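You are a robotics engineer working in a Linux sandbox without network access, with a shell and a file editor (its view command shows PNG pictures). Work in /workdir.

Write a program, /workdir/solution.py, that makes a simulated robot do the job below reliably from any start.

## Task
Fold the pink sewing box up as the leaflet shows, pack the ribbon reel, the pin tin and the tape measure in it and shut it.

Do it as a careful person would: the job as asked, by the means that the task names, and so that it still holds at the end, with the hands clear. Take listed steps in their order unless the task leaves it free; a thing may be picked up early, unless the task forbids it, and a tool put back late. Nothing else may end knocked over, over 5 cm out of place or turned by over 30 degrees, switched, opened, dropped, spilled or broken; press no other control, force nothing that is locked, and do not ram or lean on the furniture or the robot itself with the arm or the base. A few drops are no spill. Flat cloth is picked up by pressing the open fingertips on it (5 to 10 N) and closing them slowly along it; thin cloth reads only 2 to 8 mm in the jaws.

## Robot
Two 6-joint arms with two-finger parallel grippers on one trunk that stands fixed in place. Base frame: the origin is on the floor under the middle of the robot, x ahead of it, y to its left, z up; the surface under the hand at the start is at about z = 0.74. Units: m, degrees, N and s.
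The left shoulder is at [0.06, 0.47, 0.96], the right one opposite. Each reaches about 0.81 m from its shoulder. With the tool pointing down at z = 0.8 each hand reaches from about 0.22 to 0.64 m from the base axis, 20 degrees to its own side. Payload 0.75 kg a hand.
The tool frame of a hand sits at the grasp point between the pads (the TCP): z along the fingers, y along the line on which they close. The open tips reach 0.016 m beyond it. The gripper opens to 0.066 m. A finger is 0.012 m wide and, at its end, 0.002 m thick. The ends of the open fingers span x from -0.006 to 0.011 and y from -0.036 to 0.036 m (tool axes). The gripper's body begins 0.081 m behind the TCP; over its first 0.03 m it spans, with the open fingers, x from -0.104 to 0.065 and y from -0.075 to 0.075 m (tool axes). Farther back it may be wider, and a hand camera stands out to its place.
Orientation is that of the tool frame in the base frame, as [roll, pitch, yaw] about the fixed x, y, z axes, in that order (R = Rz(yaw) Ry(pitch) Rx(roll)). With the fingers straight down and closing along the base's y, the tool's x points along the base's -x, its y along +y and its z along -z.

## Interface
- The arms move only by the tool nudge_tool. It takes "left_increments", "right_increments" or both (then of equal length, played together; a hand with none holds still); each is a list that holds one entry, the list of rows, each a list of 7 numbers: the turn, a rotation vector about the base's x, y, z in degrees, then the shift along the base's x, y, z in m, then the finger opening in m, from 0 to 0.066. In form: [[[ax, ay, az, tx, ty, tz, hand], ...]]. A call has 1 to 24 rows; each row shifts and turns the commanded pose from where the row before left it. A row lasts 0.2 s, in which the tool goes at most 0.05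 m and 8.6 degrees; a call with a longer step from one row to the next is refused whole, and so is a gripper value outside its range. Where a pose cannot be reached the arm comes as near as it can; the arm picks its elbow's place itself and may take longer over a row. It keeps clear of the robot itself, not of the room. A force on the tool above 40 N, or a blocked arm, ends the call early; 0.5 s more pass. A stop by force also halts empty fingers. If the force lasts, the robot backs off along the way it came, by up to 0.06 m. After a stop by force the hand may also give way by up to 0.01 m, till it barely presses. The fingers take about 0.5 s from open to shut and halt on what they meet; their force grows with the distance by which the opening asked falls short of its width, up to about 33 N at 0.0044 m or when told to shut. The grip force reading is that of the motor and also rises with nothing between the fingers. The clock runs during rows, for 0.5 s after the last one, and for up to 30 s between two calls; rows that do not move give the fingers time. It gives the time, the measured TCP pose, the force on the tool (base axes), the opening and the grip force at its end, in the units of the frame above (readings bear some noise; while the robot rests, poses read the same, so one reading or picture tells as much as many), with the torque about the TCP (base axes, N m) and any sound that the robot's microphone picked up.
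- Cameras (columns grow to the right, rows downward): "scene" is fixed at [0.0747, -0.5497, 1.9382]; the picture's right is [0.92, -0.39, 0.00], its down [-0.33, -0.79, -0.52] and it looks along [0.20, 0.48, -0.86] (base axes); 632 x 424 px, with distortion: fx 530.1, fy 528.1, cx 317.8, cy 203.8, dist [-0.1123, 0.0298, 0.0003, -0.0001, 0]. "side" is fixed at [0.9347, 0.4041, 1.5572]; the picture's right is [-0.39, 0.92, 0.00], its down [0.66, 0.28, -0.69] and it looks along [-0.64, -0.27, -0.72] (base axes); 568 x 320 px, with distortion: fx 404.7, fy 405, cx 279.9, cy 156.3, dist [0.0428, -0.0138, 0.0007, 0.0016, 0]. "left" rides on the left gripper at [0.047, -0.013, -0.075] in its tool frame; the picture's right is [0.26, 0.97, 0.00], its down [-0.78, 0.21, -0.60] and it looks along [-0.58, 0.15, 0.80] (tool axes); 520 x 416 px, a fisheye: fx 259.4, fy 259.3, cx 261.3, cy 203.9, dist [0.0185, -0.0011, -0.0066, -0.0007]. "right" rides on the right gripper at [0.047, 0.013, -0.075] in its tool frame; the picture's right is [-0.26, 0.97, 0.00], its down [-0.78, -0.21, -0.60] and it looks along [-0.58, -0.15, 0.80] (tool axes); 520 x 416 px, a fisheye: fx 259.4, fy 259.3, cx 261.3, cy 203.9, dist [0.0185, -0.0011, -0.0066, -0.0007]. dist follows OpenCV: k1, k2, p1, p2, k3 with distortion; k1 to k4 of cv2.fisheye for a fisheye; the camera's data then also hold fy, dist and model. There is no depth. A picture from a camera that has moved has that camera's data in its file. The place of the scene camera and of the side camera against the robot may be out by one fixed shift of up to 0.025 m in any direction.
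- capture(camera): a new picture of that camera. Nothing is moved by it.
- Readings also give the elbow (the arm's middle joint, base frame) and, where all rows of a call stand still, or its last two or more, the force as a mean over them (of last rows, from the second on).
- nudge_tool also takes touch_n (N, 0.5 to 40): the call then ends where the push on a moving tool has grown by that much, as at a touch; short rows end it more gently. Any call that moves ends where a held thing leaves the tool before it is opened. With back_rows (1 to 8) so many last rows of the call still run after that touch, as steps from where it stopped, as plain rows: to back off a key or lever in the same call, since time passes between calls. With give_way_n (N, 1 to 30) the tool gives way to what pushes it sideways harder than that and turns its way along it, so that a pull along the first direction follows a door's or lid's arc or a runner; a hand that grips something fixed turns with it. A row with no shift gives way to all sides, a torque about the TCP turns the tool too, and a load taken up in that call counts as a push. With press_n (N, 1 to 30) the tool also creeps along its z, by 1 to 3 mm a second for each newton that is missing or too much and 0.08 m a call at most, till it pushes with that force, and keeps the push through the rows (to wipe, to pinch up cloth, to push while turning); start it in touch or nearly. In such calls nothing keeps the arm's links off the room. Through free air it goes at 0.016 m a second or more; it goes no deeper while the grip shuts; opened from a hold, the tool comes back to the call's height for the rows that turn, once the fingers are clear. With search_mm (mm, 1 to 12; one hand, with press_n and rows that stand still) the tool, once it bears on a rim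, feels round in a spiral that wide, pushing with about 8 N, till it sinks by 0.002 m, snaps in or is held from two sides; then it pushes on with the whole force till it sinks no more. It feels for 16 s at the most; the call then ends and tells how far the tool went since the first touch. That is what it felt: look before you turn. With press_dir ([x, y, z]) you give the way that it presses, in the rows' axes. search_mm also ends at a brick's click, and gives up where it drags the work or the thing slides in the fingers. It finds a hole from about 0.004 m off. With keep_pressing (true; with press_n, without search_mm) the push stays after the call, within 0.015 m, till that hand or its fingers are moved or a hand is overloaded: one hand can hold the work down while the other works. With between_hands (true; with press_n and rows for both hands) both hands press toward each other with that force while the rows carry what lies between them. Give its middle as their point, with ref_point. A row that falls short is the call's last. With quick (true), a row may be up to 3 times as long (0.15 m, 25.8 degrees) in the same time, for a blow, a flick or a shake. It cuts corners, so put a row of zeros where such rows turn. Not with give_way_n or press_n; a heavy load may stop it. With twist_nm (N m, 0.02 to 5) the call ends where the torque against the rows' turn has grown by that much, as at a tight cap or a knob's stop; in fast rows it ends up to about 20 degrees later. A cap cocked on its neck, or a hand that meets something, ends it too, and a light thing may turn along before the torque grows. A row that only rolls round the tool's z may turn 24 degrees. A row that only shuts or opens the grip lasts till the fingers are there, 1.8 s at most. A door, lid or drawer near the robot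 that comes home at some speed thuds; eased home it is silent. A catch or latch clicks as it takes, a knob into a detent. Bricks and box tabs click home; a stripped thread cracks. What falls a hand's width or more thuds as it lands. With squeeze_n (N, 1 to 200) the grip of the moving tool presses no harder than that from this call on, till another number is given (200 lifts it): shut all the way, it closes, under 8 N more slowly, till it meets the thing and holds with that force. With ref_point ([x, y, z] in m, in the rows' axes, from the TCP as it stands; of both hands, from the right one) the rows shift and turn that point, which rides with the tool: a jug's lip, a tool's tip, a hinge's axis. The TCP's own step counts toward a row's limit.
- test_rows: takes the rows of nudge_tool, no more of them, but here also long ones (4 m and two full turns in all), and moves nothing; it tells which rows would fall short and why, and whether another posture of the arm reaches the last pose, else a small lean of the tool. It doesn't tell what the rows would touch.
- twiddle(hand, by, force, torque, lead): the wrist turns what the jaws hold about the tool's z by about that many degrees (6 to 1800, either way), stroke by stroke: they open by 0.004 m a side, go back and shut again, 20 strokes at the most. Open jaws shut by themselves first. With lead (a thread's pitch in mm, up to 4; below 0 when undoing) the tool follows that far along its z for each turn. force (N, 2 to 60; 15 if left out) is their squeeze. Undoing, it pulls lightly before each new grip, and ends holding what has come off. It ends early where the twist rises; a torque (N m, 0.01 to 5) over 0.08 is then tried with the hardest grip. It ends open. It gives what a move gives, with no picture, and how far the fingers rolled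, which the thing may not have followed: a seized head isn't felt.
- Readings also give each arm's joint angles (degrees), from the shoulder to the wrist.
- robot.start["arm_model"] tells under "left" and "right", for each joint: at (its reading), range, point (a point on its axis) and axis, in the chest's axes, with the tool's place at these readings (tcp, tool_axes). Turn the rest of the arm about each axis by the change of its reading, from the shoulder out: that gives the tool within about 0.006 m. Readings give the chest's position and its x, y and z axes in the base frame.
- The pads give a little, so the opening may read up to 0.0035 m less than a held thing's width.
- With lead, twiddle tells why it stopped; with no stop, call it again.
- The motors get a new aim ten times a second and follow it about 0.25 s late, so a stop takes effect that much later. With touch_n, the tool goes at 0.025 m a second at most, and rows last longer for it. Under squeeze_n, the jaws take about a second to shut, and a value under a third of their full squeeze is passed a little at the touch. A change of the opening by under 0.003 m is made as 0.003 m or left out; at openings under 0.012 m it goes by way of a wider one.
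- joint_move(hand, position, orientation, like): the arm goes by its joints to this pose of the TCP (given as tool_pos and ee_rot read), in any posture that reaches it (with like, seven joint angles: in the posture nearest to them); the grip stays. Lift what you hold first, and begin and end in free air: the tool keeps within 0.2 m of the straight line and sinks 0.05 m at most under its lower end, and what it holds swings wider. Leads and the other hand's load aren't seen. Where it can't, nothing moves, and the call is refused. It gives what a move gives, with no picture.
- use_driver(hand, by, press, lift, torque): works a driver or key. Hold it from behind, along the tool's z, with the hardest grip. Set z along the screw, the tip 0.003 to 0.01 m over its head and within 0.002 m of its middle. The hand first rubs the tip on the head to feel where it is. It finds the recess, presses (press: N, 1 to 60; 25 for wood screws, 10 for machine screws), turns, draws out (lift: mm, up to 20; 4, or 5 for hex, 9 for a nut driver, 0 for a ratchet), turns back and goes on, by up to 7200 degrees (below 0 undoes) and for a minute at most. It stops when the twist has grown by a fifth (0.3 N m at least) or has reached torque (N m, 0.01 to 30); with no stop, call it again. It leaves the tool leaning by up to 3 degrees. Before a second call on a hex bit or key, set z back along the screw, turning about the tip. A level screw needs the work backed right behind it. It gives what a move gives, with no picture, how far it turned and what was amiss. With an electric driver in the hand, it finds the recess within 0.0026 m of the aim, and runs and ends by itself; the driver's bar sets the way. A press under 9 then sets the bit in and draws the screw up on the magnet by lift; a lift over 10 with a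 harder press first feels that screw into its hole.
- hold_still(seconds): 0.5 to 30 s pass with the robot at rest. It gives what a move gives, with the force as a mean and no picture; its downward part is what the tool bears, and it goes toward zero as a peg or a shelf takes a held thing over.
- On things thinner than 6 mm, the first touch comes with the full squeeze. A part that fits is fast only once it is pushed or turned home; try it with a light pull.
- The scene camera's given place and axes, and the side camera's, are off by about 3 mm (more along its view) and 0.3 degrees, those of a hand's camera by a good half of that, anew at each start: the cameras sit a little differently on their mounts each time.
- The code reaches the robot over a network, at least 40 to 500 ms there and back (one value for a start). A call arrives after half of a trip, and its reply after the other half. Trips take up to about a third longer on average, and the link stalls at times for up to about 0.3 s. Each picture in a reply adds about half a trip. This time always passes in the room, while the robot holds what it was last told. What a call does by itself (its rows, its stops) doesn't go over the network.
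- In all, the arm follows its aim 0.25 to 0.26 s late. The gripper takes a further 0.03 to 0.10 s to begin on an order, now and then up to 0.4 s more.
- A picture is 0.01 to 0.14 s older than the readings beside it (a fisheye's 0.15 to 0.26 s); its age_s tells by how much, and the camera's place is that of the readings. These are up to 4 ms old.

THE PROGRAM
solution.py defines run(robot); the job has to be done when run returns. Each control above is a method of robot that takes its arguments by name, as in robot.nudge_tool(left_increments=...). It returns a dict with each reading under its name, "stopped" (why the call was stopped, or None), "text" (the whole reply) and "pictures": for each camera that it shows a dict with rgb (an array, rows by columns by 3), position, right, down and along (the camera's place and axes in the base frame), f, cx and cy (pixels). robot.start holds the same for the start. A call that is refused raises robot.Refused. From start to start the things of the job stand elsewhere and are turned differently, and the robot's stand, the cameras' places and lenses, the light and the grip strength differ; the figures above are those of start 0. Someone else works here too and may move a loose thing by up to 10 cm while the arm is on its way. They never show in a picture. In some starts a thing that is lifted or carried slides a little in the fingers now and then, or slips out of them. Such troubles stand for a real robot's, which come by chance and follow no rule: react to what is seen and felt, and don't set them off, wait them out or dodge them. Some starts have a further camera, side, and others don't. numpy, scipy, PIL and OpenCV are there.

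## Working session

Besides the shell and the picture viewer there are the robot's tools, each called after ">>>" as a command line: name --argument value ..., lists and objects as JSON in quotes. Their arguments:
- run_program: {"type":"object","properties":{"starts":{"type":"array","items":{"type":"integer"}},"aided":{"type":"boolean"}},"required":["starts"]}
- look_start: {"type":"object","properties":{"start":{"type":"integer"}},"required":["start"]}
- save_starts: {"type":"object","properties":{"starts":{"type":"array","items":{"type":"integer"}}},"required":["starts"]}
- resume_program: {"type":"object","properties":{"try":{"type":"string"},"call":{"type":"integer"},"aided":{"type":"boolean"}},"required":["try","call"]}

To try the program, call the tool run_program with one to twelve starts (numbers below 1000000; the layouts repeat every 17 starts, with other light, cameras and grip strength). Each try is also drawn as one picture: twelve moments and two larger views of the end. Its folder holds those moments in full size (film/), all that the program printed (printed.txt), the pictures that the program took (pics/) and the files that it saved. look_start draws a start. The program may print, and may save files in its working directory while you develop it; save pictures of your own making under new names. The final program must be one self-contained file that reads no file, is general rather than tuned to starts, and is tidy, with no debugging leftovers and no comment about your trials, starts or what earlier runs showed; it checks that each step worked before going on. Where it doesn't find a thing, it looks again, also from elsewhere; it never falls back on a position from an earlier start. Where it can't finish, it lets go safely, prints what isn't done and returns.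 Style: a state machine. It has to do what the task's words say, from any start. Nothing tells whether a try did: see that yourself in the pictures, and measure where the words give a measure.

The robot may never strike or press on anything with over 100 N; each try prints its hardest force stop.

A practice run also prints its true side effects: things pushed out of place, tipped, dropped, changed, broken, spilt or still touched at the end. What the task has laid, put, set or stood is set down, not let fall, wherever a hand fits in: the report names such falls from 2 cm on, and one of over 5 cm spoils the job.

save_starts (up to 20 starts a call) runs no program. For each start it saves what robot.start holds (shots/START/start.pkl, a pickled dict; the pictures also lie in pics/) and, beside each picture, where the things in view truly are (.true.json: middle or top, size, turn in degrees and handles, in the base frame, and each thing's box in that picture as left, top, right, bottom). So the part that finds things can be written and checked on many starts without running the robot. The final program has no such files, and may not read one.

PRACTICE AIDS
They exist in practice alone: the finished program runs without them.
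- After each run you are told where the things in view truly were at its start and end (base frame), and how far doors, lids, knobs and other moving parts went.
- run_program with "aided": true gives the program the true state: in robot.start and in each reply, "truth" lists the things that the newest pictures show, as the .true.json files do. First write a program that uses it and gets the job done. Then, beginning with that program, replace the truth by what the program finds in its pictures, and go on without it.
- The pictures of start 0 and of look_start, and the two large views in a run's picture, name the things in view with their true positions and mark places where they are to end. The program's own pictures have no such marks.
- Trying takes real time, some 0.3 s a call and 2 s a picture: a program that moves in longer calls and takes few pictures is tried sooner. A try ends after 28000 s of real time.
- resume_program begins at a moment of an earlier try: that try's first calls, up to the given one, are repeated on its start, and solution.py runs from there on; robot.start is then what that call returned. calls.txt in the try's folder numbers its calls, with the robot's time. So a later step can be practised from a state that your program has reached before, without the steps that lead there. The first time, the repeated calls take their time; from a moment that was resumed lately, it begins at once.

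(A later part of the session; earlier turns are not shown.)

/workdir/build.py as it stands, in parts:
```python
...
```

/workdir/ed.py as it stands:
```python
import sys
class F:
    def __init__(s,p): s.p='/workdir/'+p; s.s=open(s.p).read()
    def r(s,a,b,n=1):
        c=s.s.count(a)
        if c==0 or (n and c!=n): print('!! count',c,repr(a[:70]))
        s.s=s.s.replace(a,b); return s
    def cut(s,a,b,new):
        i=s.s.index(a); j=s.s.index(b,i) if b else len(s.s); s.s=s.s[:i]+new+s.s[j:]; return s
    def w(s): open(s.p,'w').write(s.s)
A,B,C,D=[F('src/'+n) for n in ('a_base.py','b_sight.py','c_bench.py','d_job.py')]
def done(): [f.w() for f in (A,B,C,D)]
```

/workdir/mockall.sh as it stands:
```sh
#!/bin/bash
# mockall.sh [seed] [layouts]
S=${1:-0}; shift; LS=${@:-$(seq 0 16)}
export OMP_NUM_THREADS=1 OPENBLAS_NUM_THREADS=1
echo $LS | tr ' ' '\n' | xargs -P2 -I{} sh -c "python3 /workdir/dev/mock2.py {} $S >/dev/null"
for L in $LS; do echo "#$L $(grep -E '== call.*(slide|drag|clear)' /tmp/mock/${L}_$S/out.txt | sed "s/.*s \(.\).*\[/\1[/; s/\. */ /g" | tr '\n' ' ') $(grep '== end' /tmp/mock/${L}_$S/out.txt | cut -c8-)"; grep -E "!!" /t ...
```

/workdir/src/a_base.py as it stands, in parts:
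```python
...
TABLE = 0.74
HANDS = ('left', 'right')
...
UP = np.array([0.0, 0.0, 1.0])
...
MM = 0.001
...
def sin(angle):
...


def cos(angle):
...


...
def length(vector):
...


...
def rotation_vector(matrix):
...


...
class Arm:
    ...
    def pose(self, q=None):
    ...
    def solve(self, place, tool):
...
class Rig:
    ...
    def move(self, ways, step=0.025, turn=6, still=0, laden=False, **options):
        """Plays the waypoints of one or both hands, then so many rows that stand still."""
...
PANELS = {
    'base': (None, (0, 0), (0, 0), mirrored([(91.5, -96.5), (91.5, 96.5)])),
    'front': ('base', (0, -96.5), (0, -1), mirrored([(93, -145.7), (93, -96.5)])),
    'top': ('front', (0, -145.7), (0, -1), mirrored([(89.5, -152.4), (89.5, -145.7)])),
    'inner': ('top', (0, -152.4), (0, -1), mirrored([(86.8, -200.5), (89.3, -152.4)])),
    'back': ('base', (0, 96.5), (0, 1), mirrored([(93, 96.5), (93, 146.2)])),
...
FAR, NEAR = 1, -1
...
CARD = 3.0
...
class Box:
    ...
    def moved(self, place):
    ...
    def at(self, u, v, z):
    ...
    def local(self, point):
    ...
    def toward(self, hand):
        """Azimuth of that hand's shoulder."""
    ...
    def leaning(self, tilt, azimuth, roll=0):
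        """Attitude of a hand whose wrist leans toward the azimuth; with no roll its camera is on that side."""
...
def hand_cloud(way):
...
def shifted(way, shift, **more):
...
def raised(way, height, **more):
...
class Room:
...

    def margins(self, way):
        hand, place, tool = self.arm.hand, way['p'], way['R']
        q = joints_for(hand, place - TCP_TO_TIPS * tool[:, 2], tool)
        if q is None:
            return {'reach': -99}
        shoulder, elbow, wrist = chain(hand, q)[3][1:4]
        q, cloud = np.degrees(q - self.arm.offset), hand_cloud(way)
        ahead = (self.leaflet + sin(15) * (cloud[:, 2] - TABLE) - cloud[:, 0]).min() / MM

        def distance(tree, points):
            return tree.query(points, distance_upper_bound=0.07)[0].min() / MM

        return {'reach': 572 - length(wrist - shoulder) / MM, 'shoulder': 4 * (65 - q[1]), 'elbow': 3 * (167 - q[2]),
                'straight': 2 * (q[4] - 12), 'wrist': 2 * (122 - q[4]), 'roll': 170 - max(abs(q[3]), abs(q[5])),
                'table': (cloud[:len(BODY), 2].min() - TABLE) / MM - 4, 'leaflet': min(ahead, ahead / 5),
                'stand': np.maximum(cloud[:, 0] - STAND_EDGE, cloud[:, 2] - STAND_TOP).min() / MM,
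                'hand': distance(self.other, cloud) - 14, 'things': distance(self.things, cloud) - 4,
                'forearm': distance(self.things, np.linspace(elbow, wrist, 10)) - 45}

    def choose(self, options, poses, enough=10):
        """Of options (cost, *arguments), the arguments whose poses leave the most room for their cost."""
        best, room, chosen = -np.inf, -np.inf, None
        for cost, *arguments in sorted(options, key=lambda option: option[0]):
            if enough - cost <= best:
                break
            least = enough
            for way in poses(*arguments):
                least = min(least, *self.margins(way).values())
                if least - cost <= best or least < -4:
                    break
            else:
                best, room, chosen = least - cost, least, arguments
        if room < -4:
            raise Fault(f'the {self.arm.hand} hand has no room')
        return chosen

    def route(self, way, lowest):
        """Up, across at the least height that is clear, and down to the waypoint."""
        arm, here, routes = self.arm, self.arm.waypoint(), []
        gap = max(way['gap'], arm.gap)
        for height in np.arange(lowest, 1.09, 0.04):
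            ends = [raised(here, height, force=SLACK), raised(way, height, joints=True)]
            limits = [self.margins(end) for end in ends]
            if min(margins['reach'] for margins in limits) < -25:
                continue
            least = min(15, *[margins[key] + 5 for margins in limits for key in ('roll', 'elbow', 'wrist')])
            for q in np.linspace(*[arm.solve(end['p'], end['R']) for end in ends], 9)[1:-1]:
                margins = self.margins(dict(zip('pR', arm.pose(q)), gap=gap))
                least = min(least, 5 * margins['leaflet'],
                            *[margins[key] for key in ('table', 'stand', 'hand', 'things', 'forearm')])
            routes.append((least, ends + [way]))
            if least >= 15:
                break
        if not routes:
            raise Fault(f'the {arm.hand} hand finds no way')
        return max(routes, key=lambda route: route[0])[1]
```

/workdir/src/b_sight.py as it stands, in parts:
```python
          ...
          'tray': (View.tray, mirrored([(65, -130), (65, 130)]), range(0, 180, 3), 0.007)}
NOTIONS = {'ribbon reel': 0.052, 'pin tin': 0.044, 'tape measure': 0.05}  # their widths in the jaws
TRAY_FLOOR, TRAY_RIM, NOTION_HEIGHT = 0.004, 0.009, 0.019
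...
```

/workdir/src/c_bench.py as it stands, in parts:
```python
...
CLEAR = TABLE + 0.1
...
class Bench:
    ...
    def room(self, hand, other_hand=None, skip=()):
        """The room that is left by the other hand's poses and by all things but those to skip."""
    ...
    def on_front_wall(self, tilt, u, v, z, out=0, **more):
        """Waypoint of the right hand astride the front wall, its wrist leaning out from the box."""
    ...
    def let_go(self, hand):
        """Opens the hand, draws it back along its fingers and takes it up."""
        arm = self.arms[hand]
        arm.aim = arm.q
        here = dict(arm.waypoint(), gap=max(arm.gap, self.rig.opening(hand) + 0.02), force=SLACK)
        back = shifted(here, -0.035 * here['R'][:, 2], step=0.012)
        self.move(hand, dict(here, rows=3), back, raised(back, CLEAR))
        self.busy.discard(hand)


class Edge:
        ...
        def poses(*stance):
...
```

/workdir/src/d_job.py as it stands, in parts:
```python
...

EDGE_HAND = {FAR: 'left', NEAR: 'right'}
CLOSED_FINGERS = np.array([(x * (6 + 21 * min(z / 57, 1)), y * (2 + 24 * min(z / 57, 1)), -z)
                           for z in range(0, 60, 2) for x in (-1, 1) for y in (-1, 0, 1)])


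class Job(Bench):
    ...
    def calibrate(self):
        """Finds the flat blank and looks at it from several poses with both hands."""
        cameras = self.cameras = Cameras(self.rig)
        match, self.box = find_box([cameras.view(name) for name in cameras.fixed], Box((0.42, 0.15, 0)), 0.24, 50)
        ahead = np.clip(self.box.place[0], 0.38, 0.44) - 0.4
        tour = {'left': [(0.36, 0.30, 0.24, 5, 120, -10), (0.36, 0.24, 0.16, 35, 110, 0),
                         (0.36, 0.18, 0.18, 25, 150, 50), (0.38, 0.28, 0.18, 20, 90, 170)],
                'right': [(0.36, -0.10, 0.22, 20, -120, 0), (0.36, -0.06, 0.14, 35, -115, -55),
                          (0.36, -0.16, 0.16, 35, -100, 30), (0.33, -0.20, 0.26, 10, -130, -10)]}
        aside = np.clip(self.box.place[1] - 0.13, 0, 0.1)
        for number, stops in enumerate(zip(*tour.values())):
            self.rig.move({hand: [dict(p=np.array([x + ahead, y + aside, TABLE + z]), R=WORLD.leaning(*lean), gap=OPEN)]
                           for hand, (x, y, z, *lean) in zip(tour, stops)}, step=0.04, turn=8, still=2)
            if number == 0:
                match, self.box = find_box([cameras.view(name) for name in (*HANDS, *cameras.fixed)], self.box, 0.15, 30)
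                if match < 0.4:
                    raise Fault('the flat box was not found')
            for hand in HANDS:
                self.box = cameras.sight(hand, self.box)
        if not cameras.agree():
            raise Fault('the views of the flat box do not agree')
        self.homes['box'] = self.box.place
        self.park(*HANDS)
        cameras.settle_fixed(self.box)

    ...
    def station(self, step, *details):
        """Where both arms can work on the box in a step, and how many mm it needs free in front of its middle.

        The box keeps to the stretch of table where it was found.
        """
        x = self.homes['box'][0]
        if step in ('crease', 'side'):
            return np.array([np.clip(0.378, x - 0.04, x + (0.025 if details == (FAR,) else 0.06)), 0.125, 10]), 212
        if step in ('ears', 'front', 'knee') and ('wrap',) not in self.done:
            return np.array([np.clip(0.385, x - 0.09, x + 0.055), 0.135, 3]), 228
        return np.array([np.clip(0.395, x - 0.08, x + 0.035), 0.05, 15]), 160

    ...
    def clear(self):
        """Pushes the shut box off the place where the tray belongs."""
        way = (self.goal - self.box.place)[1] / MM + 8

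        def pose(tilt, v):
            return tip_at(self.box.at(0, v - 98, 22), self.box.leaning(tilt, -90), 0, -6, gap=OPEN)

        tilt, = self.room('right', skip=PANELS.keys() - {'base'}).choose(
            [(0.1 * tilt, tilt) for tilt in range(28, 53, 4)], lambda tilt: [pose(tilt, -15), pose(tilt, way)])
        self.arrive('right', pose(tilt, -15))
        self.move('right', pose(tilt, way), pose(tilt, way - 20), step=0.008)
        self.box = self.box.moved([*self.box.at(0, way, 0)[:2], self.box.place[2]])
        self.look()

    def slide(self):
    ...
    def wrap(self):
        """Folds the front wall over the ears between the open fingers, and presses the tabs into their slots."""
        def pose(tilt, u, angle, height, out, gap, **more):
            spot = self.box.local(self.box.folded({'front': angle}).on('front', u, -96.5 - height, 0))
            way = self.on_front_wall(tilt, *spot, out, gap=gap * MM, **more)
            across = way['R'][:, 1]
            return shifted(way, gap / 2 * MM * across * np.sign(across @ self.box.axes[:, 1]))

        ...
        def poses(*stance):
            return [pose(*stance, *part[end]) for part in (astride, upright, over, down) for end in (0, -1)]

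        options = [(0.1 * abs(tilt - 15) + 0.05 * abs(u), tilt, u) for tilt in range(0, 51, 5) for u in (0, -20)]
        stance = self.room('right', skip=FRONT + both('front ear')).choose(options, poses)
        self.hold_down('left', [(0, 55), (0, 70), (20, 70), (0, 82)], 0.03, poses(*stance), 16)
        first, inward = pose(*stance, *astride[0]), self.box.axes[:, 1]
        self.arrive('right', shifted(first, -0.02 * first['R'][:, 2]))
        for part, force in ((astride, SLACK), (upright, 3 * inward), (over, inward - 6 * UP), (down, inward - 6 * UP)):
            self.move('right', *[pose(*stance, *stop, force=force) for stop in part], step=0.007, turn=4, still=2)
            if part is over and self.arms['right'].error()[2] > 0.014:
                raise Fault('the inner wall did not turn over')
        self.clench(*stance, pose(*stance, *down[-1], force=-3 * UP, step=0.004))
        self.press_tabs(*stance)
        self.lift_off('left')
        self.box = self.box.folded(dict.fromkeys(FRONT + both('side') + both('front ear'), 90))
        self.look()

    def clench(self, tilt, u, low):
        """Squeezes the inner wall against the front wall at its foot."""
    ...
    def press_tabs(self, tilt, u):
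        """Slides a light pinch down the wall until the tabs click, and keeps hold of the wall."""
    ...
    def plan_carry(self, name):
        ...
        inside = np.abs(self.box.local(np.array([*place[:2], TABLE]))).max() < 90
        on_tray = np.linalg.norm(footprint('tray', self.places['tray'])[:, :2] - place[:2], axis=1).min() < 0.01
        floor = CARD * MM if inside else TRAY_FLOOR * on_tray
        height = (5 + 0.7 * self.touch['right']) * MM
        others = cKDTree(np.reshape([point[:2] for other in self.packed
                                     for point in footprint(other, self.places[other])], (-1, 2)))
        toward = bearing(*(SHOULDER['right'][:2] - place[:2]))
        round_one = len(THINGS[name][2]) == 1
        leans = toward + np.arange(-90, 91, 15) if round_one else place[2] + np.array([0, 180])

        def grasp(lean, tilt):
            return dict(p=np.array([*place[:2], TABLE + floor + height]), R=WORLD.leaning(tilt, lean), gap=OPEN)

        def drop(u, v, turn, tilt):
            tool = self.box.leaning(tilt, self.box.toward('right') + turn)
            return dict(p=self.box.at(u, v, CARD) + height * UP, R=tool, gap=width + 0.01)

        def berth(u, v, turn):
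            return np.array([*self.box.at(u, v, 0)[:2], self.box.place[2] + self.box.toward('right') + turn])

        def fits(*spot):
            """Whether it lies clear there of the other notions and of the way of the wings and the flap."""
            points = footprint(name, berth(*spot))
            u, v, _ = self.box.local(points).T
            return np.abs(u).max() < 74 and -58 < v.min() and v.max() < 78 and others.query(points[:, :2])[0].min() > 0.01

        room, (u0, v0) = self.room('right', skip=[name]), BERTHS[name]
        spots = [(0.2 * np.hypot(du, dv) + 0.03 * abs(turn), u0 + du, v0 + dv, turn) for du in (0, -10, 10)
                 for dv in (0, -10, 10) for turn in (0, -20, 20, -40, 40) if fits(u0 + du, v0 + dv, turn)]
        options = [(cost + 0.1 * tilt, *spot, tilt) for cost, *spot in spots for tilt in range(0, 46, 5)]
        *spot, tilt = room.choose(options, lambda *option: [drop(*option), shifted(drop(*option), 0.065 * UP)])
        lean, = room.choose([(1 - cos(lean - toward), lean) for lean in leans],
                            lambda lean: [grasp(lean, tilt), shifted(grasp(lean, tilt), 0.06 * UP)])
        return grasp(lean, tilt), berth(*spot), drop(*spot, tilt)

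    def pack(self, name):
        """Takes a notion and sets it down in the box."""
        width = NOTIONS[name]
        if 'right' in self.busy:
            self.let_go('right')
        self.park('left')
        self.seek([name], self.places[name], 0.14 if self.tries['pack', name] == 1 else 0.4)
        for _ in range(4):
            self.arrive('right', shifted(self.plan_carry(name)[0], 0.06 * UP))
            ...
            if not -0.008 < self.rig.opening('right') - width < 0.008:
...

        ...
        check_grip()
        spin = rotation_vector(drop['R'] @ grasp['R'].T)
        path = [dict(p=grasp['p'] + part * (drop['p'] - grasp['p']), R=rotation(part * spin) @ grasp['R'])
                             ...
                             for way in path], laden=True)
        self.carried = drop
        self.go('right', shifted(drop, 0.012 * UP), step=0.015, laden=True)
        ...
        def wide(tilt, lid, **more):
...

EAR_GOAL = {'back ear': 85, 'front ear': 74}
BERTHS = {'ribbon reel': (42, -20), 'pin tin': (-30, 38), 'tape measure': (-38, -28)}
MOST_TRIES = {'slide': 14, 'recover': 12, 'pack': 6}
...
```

```bash
cd /workdir && python3 - <<'E'
from ed import *
A.r('''        best, room, chosen = -np.inf, -np.inf, None
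''','''        best, room, chosen, known = -np.inf, -np.inf, None, {}
''')
A.r('''                least = min(least, *self.margins(way).values())
''','''                key = (way['p'].tobytes(), way['R'].tobytes(), way['gap'])
                if key not in known:
                    known[key] = min(self.margins(way).values())
                least = min(least, known[key])
''')
D.r("x + (0.025 if details == (FAR,) else 0.06)","x + (0.015 if details == (FAR,) else 0.06)").r("np.clip(0.378, x - 0.04","np.clip(0.375, x - 0.04")
D.r("np.clip(0.385, x - 0.09, x + 0.055)","np.clip(0.385, x - 0.09, max(x + 0.012, 0.36))")
D.cut('''        room, (u0, v0) = self.room('right', skip=[name])''','''    def pack(self''','''        def poses(lean, tilt, *spot):
            return [shifted(way, rise * UP) for way in (drop(*spot, tilt), grasp(lean, tilt)) for rise in (0, 0.065)]

        spots = [(u, v, turn) for u in (-45, -30, 0, 30, 45) for v in (-30, -15, 15, 35, 50)
                 for turn in range(-40, 41, 20) if fits(u, v, turn)]
        options = [(0.05 * length(np.subtract(spot[:2], BERTHS[name])) + 0.02 * abs(spot[2]) + 0.1 * abs(tilt - 12)
                    + 1 - cos(lean - toward), lean, tilt, *spot)
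                   for spot in spots for tilt in range(0, 37, 6) for lean in leans]
        lean, tilt, *spot = self.room('right', skip=[name, 'tray']).choose(options, poses, 7)
        return grasp(lean, tilt), berth(*spot), drop(*spot, tilt)

''')
D.r("np.arange(-90, 91, 15) if round_one","np.arange(-90, 91, 30) if round_one")
D.cut('''        spin = rotation_vector(drop['R']''','''        self.carried = drop''','''        arm, path = self.arms['right'], []
        for q in np.linspace(*[arm.solve(way['p'] + 0.05 * UP, way['R']) for way in (grasp, drop)], 16):
            place, tool = arm.pose(q)
            place[2] = drop['p'][2] + np.interp(np.abs(self.box.local(place)).max(), [165, 215], [0.066, 0.036])
            path.append(dict(p=place, R=tool))
        self.move('right', *path, laden=True)
''')
D.r("BERTHS = {'ribbon reel': (42, -20), 'pin tin': (-30, 38), 'tape measure': (-38, -28)}","BERTHS = {'ribbon reel': (45, -15), 'pin tin': (-30, 35), 'tape measure': (-45, -30)}")
D.r('''        def pose(tilt, u, angle, height, out, gap, **more):''','''        def pose(flattest, tilt, u, angle, height, out, gap, **more):''')
D.r('''self.on_front_wall(tilt, *spot, out, gap=gap * MM, **more)''','''self.on_front_wall(tilt, *spot, min(out, flattest), gap=gap * MM, **more)''')
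D.r('''            return [pose(*stance, *part[end]) for part in (astride, upright, over, down) for end in (0, -1)]

        options = [(0.1 * abs(tilt - 15) + 0.05 * abs(u), tilt, u) for tilt in range(0, 51, 5) for u in (0, -20)]
''','''            return [pose(*stance, *stop) for stop in astride + upright + over + down]

        options = [(0.3 * (55 - flattest) + 0.1 * abs(tilt - 15) + 0.05 * abs(u), flattest, tilt, u)
                   for flattest in (55, 51, 47) for tilt in range(0, 41, 5) for u in (0, -20)]
''')
D.r("self.clench(*stance, pose","self.clench(*stance[1:], pose").r("self.press_tabs(*stance)","self.press_tabs(*stance[1:])")
done()
E
sed -i 's/grep -v FAULT/grep -v FAULT | sed "s\/:[0-9]*\/\/; s\/cpu.*\/\/"/' mockall.sh; N=8 ./mockall.sh
```

```text
#0 d[ 443 -209 -49 ] s[375 125 10 ] s[355 125 10 ] s[375 125 10 ] s[360 135 3 ] s[375 60 15 ] d[ 443 -184 -49 ]  call 253 754s cpu 5 (340 191 9.0)
oose __init__<side_edge<crease left [[141 20] 16 20 90] 1 leaflet 
oose __init__<side_edge<side left [[141 20] 16 20 90] 1 leaflet 
 WARN arrive<ears {'box right': 4}
oose plan_carry<pack right [-148 12 -45 -30 -40] 2 things 
#1 s[394 125 10 ] s[385 135 3 ] s[395 50 15 ]  call 230 693s cpu 4 (434 162 10.0)
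oose plan_carry<pack right [-153 36 45 50 -20] -1 things 
#2 s[375 125 10 ] s[385 135 3 ] s[395 50 15 ]  call 233 706s cpu 4 (386 127 -16.0)
oose plan_carry<pack right [-174 36 45 50 -20] -1 things 
#3 s[422 125 10 ] s[385 135 3 ] s[395 50 15 ]  call 231 699s cpu 4 (462 97 13.0)
oose plan_carry<pack right [-187 36 45 50 -20] -1 things 
#4 s[375 125 10 ] s[341 125 10 ] s[375 125 10 ] s[360 135 3 ] s[361 50 15 ]  call 244 734s cpu 5 (326 126 20.0)
oose __init__<side_edge<crease left [[141 20] 16 20 90] 1 leaflet 
oose __init__<side_edge<side left [[141 20] 16 20 90] 1 leaflet 
 WARN arrive<ears {'box right': 4}
#5 s[375 125 10 ] s[367 135 3 ] s[390 50 15 ]  call 235 712s cpu 5 (355 100 15.0)
oose __init__<side_edge<crease left [[141 20] 16 20 90] 0 leaflet 
oose __init__<side_edge<side left [[141 20] 16 20 90] 0 leaflet 
oose plan_carry<pack right [-191 36 45 50 -20] -1 things 
#6 d[ 435 -234 65 ] s[437 125 10 ] s[387 135 3 ] s[397 60 15 ] c[397 70 15 ] d[ 435 -164 65 ]  call 244 728s cpu 4 (477 201 -2.0)
oose plan_carry<pack right [249 24 -30 35 -20] 0 things 
oose plan_carry<pack right [-156 12 -30 -30 20] 0 things 
#7 s[399 125 10 ] s[385 135 3 ] s[395 50 15 ]  call 233 707s cpu 3 (439 140 25.0)
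oose plan_carry<pack right [-184 36 45 50 -20] -1 things 
#8 s[375 125 10 ] s[367 135 3 ] s[390 50 15 ]  call 201 613s cpu 4 (355 109 9.0)
oose __init__<side_edge<crease left [[141 20] 16 20 90] 0 leaflet 
oose __init__<side_edge<side left [[141 20] 16 20 90] 0 leaflet 
 NOROOM plan_carry<pack [(-10, 'roll', '[-153 36 -30 50 -40]'), (-10, 'roll', '[-153 36 0 50 -40]'), (-10, 'roll', '[27 24 -30 50 -40]')]
#9 s[375 125 10 ] s[367 135 3 ] s[390 50 15 ]  call 234 709s cpu 4 (355 49 -3.0)
oose __init__<side_edge<crease left [[141 20] 16 20 90] 0 leaflet 
oose __init__<side_edge<side left [[141 20] 16 20 90] 0 leaflet 
oose plan_carry<pack right [246 24 -30 50 -40] -2 reach 
oose plan_carry<pack right [-198 30 45 35 0] -0 things 
 WARN pack {'leaflet right': 3}
 WARN tuck<shut {'leaflet right': 5}
 WARN tuck<shut {'leaflet right': 9}
#10 s[413 125 10 ] s[385 135 3 ] s[395 50 15 ]  call 232 699s cpu 3 (453 109 -3.0)
oose plan_carry<pack right [-157 36 45 50 -20] -1 things 
#11 s[419 125 10 ] s[385 135 3 ] s[395 75 15 ]  call 211 643s cpu 3 (459 173 -8.0)
oose plan_carry<pack right [271 24 -30 15 40] 1 things 
#12 s[406 125 10 ] s[385 135 3 ] s[395 50 15 ]  call 232 699s cpu 4 (446 192 -2.0)
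oose plan_carry<pack right [-169 36 45 50 -20] -1 things 
#13 s[375 125 10 ] s[362 135 3 ] s[385 50 15 ]  call 233 706s cpu 4 (350 156 28.0)
oose __init__<side_edge<crease left [[141 20] 16 32 90] 0 leaflet 
oose __init__<side_edge<side left [[141 20] 16 32 90] 0 leaflet 
 WARN arrive<ears {'box right': 4}
oose plan_carry<pack right [143 24 -30 50 -40] -1 things 
oose plan_carry<pack right [-185 30 45 35 -20] 1 things 
#14 s[438 130 10 ] s[388 145 3 ] s[398 65 15 ]  call 230 691s cpu 4 (478 197 -1.0)
oose plan_carry<pack right [288 24 -30 35 -20] 0 things 
oose plan_carry<pack right [-142 12 -45 -30 0] -1 things 
#15 s[375 125 10 ] s[385 135 3 ] s[395 50 15 ]  call 232 700s cpu 4 (404 82 -2.0)
oose plan_carry<pack right [-177 36 45 50 -20] -1 things 
#16 d[ 434 -243 -123 ] s[460 125 10 ] s[410 135 3 ] s[420 60 15 ] c[420 130 15 ] d[ 434 -118 -123 ]  call 247 744s cpu 4 (500 267 -9.0)
oose plan_carry<pack right [-168 30 -45 50 20] -0 things 
oose clear right [28] -2 things 
 WARN clear {'notion right': -7}
```

```bash
cd /workdir && python3 - <<'E'
from ed import *
A.r("'leaflet': min(ahead, ahead / 5),","'leaflet': ahead,")
A.r('''                least = min(least, 5 * margins['leaflet'],
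                            *[margins[key] for key in ('table', 'stand', 'hand', 'things', 'forearm')])
''','''                least = min(least, *[margins[key] for key in ('table', 'leaflet', 'stand', 'hand', 'things', 'forearm')])
''')
A.cut('''            least = enough
            for way in poses''','''        if room < -4:''','''            least, shyness = enough, 0
            for way in poses(*arguments):
                key = (way['p'].tobytes(), way['R'].tobytes(), way['gap'])
                if key not in known:
                    known[key] = self.margins(way)
                least, shyness = min(least, *known[key].values()), max(shyness, 4 - known[key]['leaflet'] / 18)
                if least - shyness - cost <= best or least < -4:
                    break
            else:
                best, room, chosen = least - shyness - cost, least, arguments
''')
B.r("NOTIONS = {'ribbon reel': 0.052, 'pin tin': 0.044, 'tape measure': 0.05}","NOTIONS = {'ribbon reel': 0.052, 'pin tin': 0.044, 'tape measure': 0.05}")
D.cut('''        spots = [(u, v, turn) for u in (-45''','''        lean, tilt, *spot =''','''        u, v, facing = BERTHS[name]
        spots = [(0.15 * np.hypot(du, dv) + 0.04 * abs(turn), u + du, v + dv, facing + turn)
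                 for du in (0, -8, 8) for dv in (0, -6, 8) for turn in range(-30, 31, 15)]
        options = [(cost + 0.1 * abs(tilt - 12) + 1 - cos(lean - toward), lean, tilt, *spot)
                   for cost, *spot in spots if fits(*spot) for tilt in range(0, 37, 4) for lean in leans]
''')
D.r('''        def drop(u, v, turn, tilt):
            tool = self.box.leaning(tilt, self.box.toward('right') + turn)
            return dict(p=self.box.at(u, v, CARD) + height * UP, R=tool, gap=width + 0.01)

        def berth(u, v, turn):
            return np.array([*self.box.at(u, v, 0)[:2], self.box.place[2] + self.box.toward('right') + turn])
''','''        def drop(u, v, lean, tilt):
            return dict(p=self.box.at(u, v, CARD) + height * UP, R=self.box.leaning(tilt, lean), gap=width + 0.01)

        def berth(u, v, lean):
            return np.array([*self.box.at(u, v, 0)[:2], self.box.place[2] + lean])
''')
D.r("BERTHS = {'ribbon reel': (45, -15), 'pin tin': (-30, 35), 'tape measure': (-45, -30)}\n","")
D.r("EAR_GOAL = {'back ear': 85, 'front ear': 74}\n","")
D.r('''EDGE_HAND = {FAR: 'left', NEAR: 'right'}
''','''EDGE_HAND = {FAR: 'left', NEAR: 'right'}
EAR_GOAL = {'back ear': 85, 'front ear': 74}
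# Where each notion goes in the box, and the azimuth toward which the hand then leans.
BERTHS = {'ribbon reel': (43, -20, 195), 'pin tin': (-34, -25, 185), 'tape measure': (-10, 38, 235)}
''')
D.r("self.room('right', skip=PANELS.keys() - {'base'})","self.room('right', skip=[*PANELS.keys() - {'base'}, *NOTIONS])")
D.r('''        self.box = self.box.moved([*self.box.at(0, way, 0)[:2], self.box.place[2]])
''','''        self.box = self.box.moved([*self.box.at(0, way, 0)[:2], self.box.place[2]])
        self.places = {'tray': self.places['tray']}
''')
done()
E
N=8 ./mockall.sh
```

```text
#0 d[ 443 -209 -49 ] s[375 125 10 ]  call 18 56s cpu 1 (340 191 9.0)
 CRASH Traceback (most recent call last)
#1 s[394 125 10 ]  call 13 40s cpu 1 (434 162 10.0)
 CRASH Traceback (most recent call last)
#2 s[375 125 10 ]  call 14 44s cpu 1 (386 127 -16.0)
 CRASH Traceback (most recent call last)
#3 s[422 125 10 ]  call 26 80s cpu 1 (462 97 13.0)
 CRASH Traceback (most recent call last)
#4 s[375 125 10 ]  call 13 40s cpu 1 (326 126 20.0)
 CRASH Traceback (most recent call last)
#5 s[375 125 10 ]  call 13 40s cpu 1 (355 100 15.0)
 CRASH Traceback (most recent call last)
#6 d[ 435 -234 65 ] s[437 125 10 ]  call 31 95s cpu 1 (477 201 -2.0)
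 CRASH Traceback (most recent call last)
#7 s[399 125 10 ]  call 13 41s cpu 0 (439 140 25.0)
 CRASH Traceback (most recent call last)
#8 s[375 125 10 ]  call 13 39s cpu 0 (355 109 9.0)
 CRASH Traceback (most recent call last)
#9 s[375 125 10 ]  call 13 40s cpu 0 (355 49 -3.0)
 CRASH Traceback (most recent call last)
#10 s[413 125 10 ]  call 26 80s cpu 1 (453 109 -3.0)
 CRASH Traceback (most recent call last)
#11 s[419 125 10 ]  call 26 82s cpu 1 (459 173 -8.0)
 CRASH Traceback (most recent call last)
#12 s[406 125 10 ]  call 26 81s cpu 1 (446 192 -2.0)
 CRASH Traceback (most recent call last)
#13 s[375 125 10 ]  call 12 39s cpu 0 (350 156 28.0)
 CRASH Traceback (most recent call last)
#14 s[438 130 10 ]  call 26 80s cpu 1 (478 197 -1.0)
 CRASH Traceback (most recent call last)
#15 s[375 125 10 ]  call 13 40s cpu 0 (404 82 -2.0)
 CRASH Traceback (most recent call last)
#16 d[ 434 -243 -123 ] s[460 125 10 ]  call 19 58s cpu 1 (500 267 -9.0)
 CRASH Traceback (most recent call last)
```

```bash
cd /workdir && python3 - <<'E'
from ed import *
A.r('''                least, shyness = min(least, *known[key].values()), max(shyness, 4 - known[key]['leaflet'] / 18)
                if least - shyness - cost <= best or least < -4:
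''','''                least = min(least, *known[key].values())
                shyness = max(shyness, 4 - known[key].get('leaflet', 0) / 18)  # its place is known only roughly
                if least - shyness - cost <= best or least < -4:
''')
done()
E
N=8 ./mockall.sh
```

```text
#0 d[ 443 -209 -49 ] s[375 125 10 ] s[355 125 10 ] s[375 125 10 ] s[360 135 3 ] s[375 60 15 ] d[ 443 -184 -49 ]  call 254 756s cpu 5 (340 191 9.0)
#1 s[394 125 10 ] s[385 135 3 ] s[395 50 15 ]  call 231 696s cpu 4 (434 162 10.0)
#2 s[375 125 10 ] s[385 135 3 ] s[395 50 15 ]  call 231 696s cpu 4 (386 127 -16.0)
#3 s[422 125 10 ] s[385 135 3 ] s[395 50 15 ]  call 231 697s cpu 4 (462 97 13.0)
#4 s[375 125 10 ] s[341 125 10 ] s[375 125 10 ] s[360 135 3 ] s[361 50 15 ]  call 243 730s cpu 4 (326 126 20.0)
#5 s[375 125 10 ] s[367 135 3 ] s[390 50 15 ]  call 234 708s cpu 4 (355 100 15.0)
#6 d[ 435 -234 65 ] s[437 125 10 ] s[387 135 3 ] s[397 60 15 ] c[397 70 15 ] d[ 435 -164 65 ]  call 245 732s cpu 4 (477 201 -2.0)
#7 s[399 125 10 ] s[385 135 3 ] s[395 50 15 ]  call 232 702s cpu 4 (439 140 25.0)
#8 s[375 125 10 ] s[367 135 3 ] s[390 50 15 ]  call 233 702s cpu 4 (355 109 9.0)
#9 s[375 125 10 ] s[367 135 3 ] s[390 50 15 ]  call 233 708s cpu 5 (355 49 -3.0)
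 WARN pack {'leaflet right': 2}
 WARN tuck<shut {'leaflet right': 5}
 WARN tuck<shut {'leaflet right': 9}
#10 s[413 125 10 ] s[385 135 3 ] s[395 50 15 ]  call 232 698s cpu 4 (453 109 -3.0)
#11 s[419 125 10 ] s[385 135 3 ] s[395 75 15 ]  call 232 705s cpu 5 (459 173 -8.0)
#12 s[406 125 10 ] s[385 135 3 ] s[395 50 15 ]  call 232 697s cpu 4 (446 192 -2.0)
#13 s[375 125 10 ] s[362 135 3 ] s[385 50 15 ]  call 232 700s cpu 4 (350 156 28.0)
#14 s[438 130 10 ] s[388 145 3 ] s[398 65 15 ]  call 198 602s cpu 3 (478 197 -1.0)
#15 s[375 125 10 ] s[385 135 3 ] s[395 50 15 ]  call 231 695s cpu 4 (404 82 -2.0)
#16 d[ 434 -243 -123 ] s[460 125 10 ] s[410 135 3 ] s[420 60 15 ] c[420 130 15 ] d[ 434 -118 -123 ]  call 247 743s cpu 5 (500 267 -9.0)
oose plan_carry<pack right [-168 28 -2 38 235] 2 things 
 WARN clear {'notion right': -7}
```

```bash
cd /workdir && grep -E "FAULT|plan_carry" /tmp/mock/14_0/out.txt | cut -c1-200 | head -5; grep choose /tmp/mock/9_0/out.txt | grep -v vantage | cut -c11-100 | awk '!s[$0]++'
```

```text
   choose plan_carry<pack:1562 right [-162 32 35 -20 180] 9 reach cpu 0.2 
   choose plan_carry<pack:1569 right [-162 32 35 -20 180] 9 reach cpu 0.2 
   !! FAULT pack pin tin the right hand has no room [1562, 1551, 1881, 449]
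   !! FAULT pack pin tin the right hand has no room [1562, 1551, 1881, 449]
slide:1211 left [[30 290] 0 0] 33 straight cpu 0.0 
__init__<side_edge<crease:1228 right [[-141 -60] 12 48 90] 8 stand cpu 0.1 
hold_down<crease:1229 left [110 -60 30 137] 16 straight cpu 0.0 
__init__<side_edge<crease:1228 left [[141 20] 16 48 90] 11 leaflet cpu 0.1 
hold_down<crease:1229 right [-110 20 24 -98] 12 stand cpu 0.0 
__init__<side_edge<side:1242 left [[141 20] 16 48 90] 11 leaflet cpu 0.1 
hold_down<side:1244 right [0 -50 30 -128] 24 hand cpu 0.0 
__init__<side_edge<side:1242 right [[-141 -60] 12 48 90] 8 stand cpu 0.1 
hold_down<side:1244 left [0 50 18 122] 10 straight cpu 0.0 
ears:1288 left [15 130 0] 30 straight cpu 0.1 
ears:1288 left [5 130 0] 14 stand cpu 0.0 
hold_down<ears:1293 right [0 -60 48 -90] 12 table cpu 0.1 
ears:1288 right [30 -120 45] 15 reach cpu 0.1 
ears:1288 right [10 -120 0] 17 stand cpu 0.0 
hold_down<ears:1293 left [0 60 12 175] 11 hand cpu 0.1 
__init__<front:1327 right [[0 -200] 24 12 -90] 15 straight cpu 0.0 
hold_down<front:1329 left [0 60 12 145] 8 hand cpu 0.1 
knee:1360 left [0 15 1 -17] 13 reach cpu 0.0 
slide:1211 left [[30 290] 0 0] 36 straight cpu 0.0 
wrap:1390 right [55 20 0] 10 table cpu 0.0 
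hold_down<wrap:1391 left [0 70 18 128] 7 hand cpu 0.1 
__init__<back:1440 left [[0 370] 36 16 90] 17 elbow cpu 0.0 
wing:1476 left [30 -1 6] 21 leaflet cpu 0.1 
wing:1476 left [36 1 0] 10 elbow cpu 0.0 
flap:1506 left [-1 22] 24 wrist cpu 0.0 
plan_carry<pack:1562 right [-180 28 43 -20 180] 9 things cpu 0.1 
plan_carry<pack:1569 right [-180 28 43 -20 180] 9 things cpu 0.1 
plan_carry<pack:1562 right [246 12 -34 -25 185] 8 things cpu 0.0 
plan_carry<pack:1569 right [246 12 -34 -25 185] 8 things cpu 0.0 
plan_carry<pack:1562 right [-198 24 -10 46 250] 6 things cpu 0.3 
plan_carry<pack:1569 right [-198 24 -10 46 250] 6 things cpu 0.3 
shut:1635 left [0 42 0] 20 straight cpu 0.0 
shut:1638 right [0 48 15] 42 table cpu 0.0 
tuck<shut:1648 right [0] 24 reach cpu 0.0 
```

```bash
cd /workdir && python3 - <<'E'
from ed import *
A.r('''        ahead = (self.leaflet + sin(15) * (cloud[:, 2] - TABLE) - cloud[:, 0]).min() / MM
''','')
A.r("'leaflet': ahead,","'leaflet': self.ahead(cloud).min(),")
A.r('''    def margins(self, way):''','''    def ahead(self, cloud):
        return (self.leaflet + sin(15) * (cloud[:, 2] - TABLE) - cloud[:, 0]) / MM

    def shyness(self, way):
        """A cost for coming near the leaflet, which may stand askew."""
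        cloud = hand_cloud(way)
        return 3 - (self.ahead(cloud) - 300 * np.clip(0.06 - cloud[:, 1], 0, 0.17)).min() / 20

    def margins(self, way):''')
A.r('''                    known[key] = self.margins(way)
                least = min(least, *known[key].values())
                shyness = max(shyness, 4 - known[key].get('leaflet', 0) / 18)  # its place is known only roughly
''','''                    known[key] = min(self.margins(way).values()), self.shyness(way)
                least, shyness = min(least, known[key][0]), max(shyness, known[key][1])
''')
D.cut('''        u, v, facing = BERTHS[name]''','''        options = [(cost + 0.1 * abs(tilt - 12)''','''        spots = [(5 * (owner != name) + 0.15 * np.hypot(du, dv) + 0.04 * abs(turn), u + du, v + dv, facing + turn)
                 for owner, (u, v, facing) in BERTHS.items()
                 for du in (0, -6, 6) for dv in (0, -6, 8) for turn in range(-45, 31, 15)]
''')
D.r("np.abs(u).max() < 74 and -58 < v.min() and v.max() < 78 and others.query(points[:, :2])[0].min() > 0.01","np.abs(u).max() < 76 and -58 < v.min() and v.max() < 80 and others.query(points[:, :2])[0].min() > 0.008")
D.r('''        for q in np.linspace(*[arm.solve(way['p'] + 0.05 * UP, way['R']) for way in (grasp, drop)], 16):
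            place, tool = arm.pose(q)
''','''        postures = np.linspace(*[arm.solve(way['p'] + 0.05 * UP, way['R']) for way in (grasp, drop)], 16)
        for q, place in zip(postures, np.linspace(grasp['p'], drop['p'], 16)):
''').r("path.append(dict(p=place, R=tool))","path.append(dict(p=place, R=arm.pose(q)[1]))")
D.r('''        for hand in HANDS:
            self.let_go(hand)
        if self.box is not None and ('calibrate',) in self.done:
''','''        for hand in HANDS:
            self.let_go(hand)
        if ('calibrate',) in self.done:
''')
C.r('''        self.move(hand, dict(here, rows=3), back, raised(back, CLEAR))
''','''        self.move(hand, dict(here, rows=3), back, raised(back, CLEAR), squeeze_n=200)
''')
done()
E
sed -i 's/grep -v FAULT/grep -v "FAULT.*XXX"/' mockall.sh;  N=4 ./mockall.sh 0 | sed 's/ [sdc]\[.*\]//';  N=4 ./mockall.sh 1 | sed 's/ [sdc]\[.*\]//'
```

```text
#0  call 254 758s cpu 6 (340 191 9.0)
#1  call 231 696s cpu 5 (434 162 10.0)
#2  call 230 692s cpu 5 (386 127 -16.0)
#3  call 231 697s cpu 4 (462 97 13.0)
#4  call 244 734s cpu 5 (326 126 20.0)
#5  call 235 711s cpu 5 (355 100 15.0)
#6  call 245 731s cpu 5 (477 201 -2.0)
#7  call 232 703s cpu 5 (439 140 25.0)
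#8  call 234 705s cpu 5 (355 109 9.0)
#9  call 234 709s cpu 5 (355 49 -3.0)
 WARN tuck<shut {'leaflet right': 5}
 WARN tuck<shut {'leaflet right': 9}
#10  call 232 698s cpu 5 (453 109 -3.0)
#11  call 232 705s cpu 6 (459 173 -8.0)
#12  call 232 697s cpu 4 (446 192 -2.0)
#13  call 233 704s cpu 6 (350 156 28.0)
#14  call 230 691s cpu 5 (478 197 -1.0)
#15  call 231 696s cpu 4 (404 82 -2.0)
#16  call 247 742s cpu 5 (500 267 -9.0)
 WARN clear {'notion right': -7}
#0  call 252 751s cpu 6 (340 191 9.0)
#1  call 230 690s cpu 5 (434 162 10.0)
#2  call 247 744s cpu 6 (386 127 -16.0)
#3  call 233 711s cpu 5 (462 97 13.0)
#4  call 244 736s cpu 5 (326 126 20.0)
#5  call 233 704s cpu 5 (355 100 15.0)
#6  call 259 780s cpu 6 (477 201 -2.0)
oose plan_carry<pack right [-186 28 -10 46 235] 2 things 
#7  call 234 714s cpu 5 (439 140 25.0)
#8  call 233 703s cpu 5 (355 109 9.0)
#9  call 233 706s cpu 5 (355 49 -3.0)
#10  call 231 698s cpu 5 (453 109 -3.0)
#11  call 234 710s cpu 5 (459 173 -8.0)
#12  call 247 742s cpu 5 (446 192 -2.0)
 WARN box on tray -9
#13  call 245 747s cpu 6 (350 156 28.0)
#14  call 232 706s cpu 5 (478 197 -1.0)
#15  call 231 697s cpu 5 (404 82 -2.0)
 WARN arrive<wrap {'box right': 4}
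#16  call 262 784s cpu 5 (500 267 -9.0)
 WARN box on tray -9
 WARN clear {'notion right': -7}
```

```bash
cd /workdir && grep -B12 "box on tray" /tmp/mock/12_1/out.txt | grep -E "==|LOOK|WARN" | cut -c1-150 | head; grep -E "==|box on tray" /tmp/mock/16_1/out.txt | grep -B1 tray; python3 - <<'E'
from ed import *
D.r('''            [(0.05 * tilt, tilt) for tilt in range(0, 51, 5)], lambda tilt: [wide(tilt, ajar - 8), wide(tilt, ajar + 4)])
''','''            [(0.05 * tilt, tilt) for tilt in range(0, 51, 5)],
            lambda tilt: [shifted(wide(tilt, ajar - 8), -0.05 * behind), wide(tilt, ajar - 8), wide(tilt, ajar + 4)])
''')
done()
E
python3 build.py faults=1
```

```text
== call 103 328s slide [395.  50.  15.]
   !! WARN box on tray -9
== call 108 343s square -1 
   !! WARN box on tray -9
== call 109 343s slide [420.  60.  15.]
   !! WARN box on tray -9
== call 114 358s square -1 
   !! WARN box on tray -9
```

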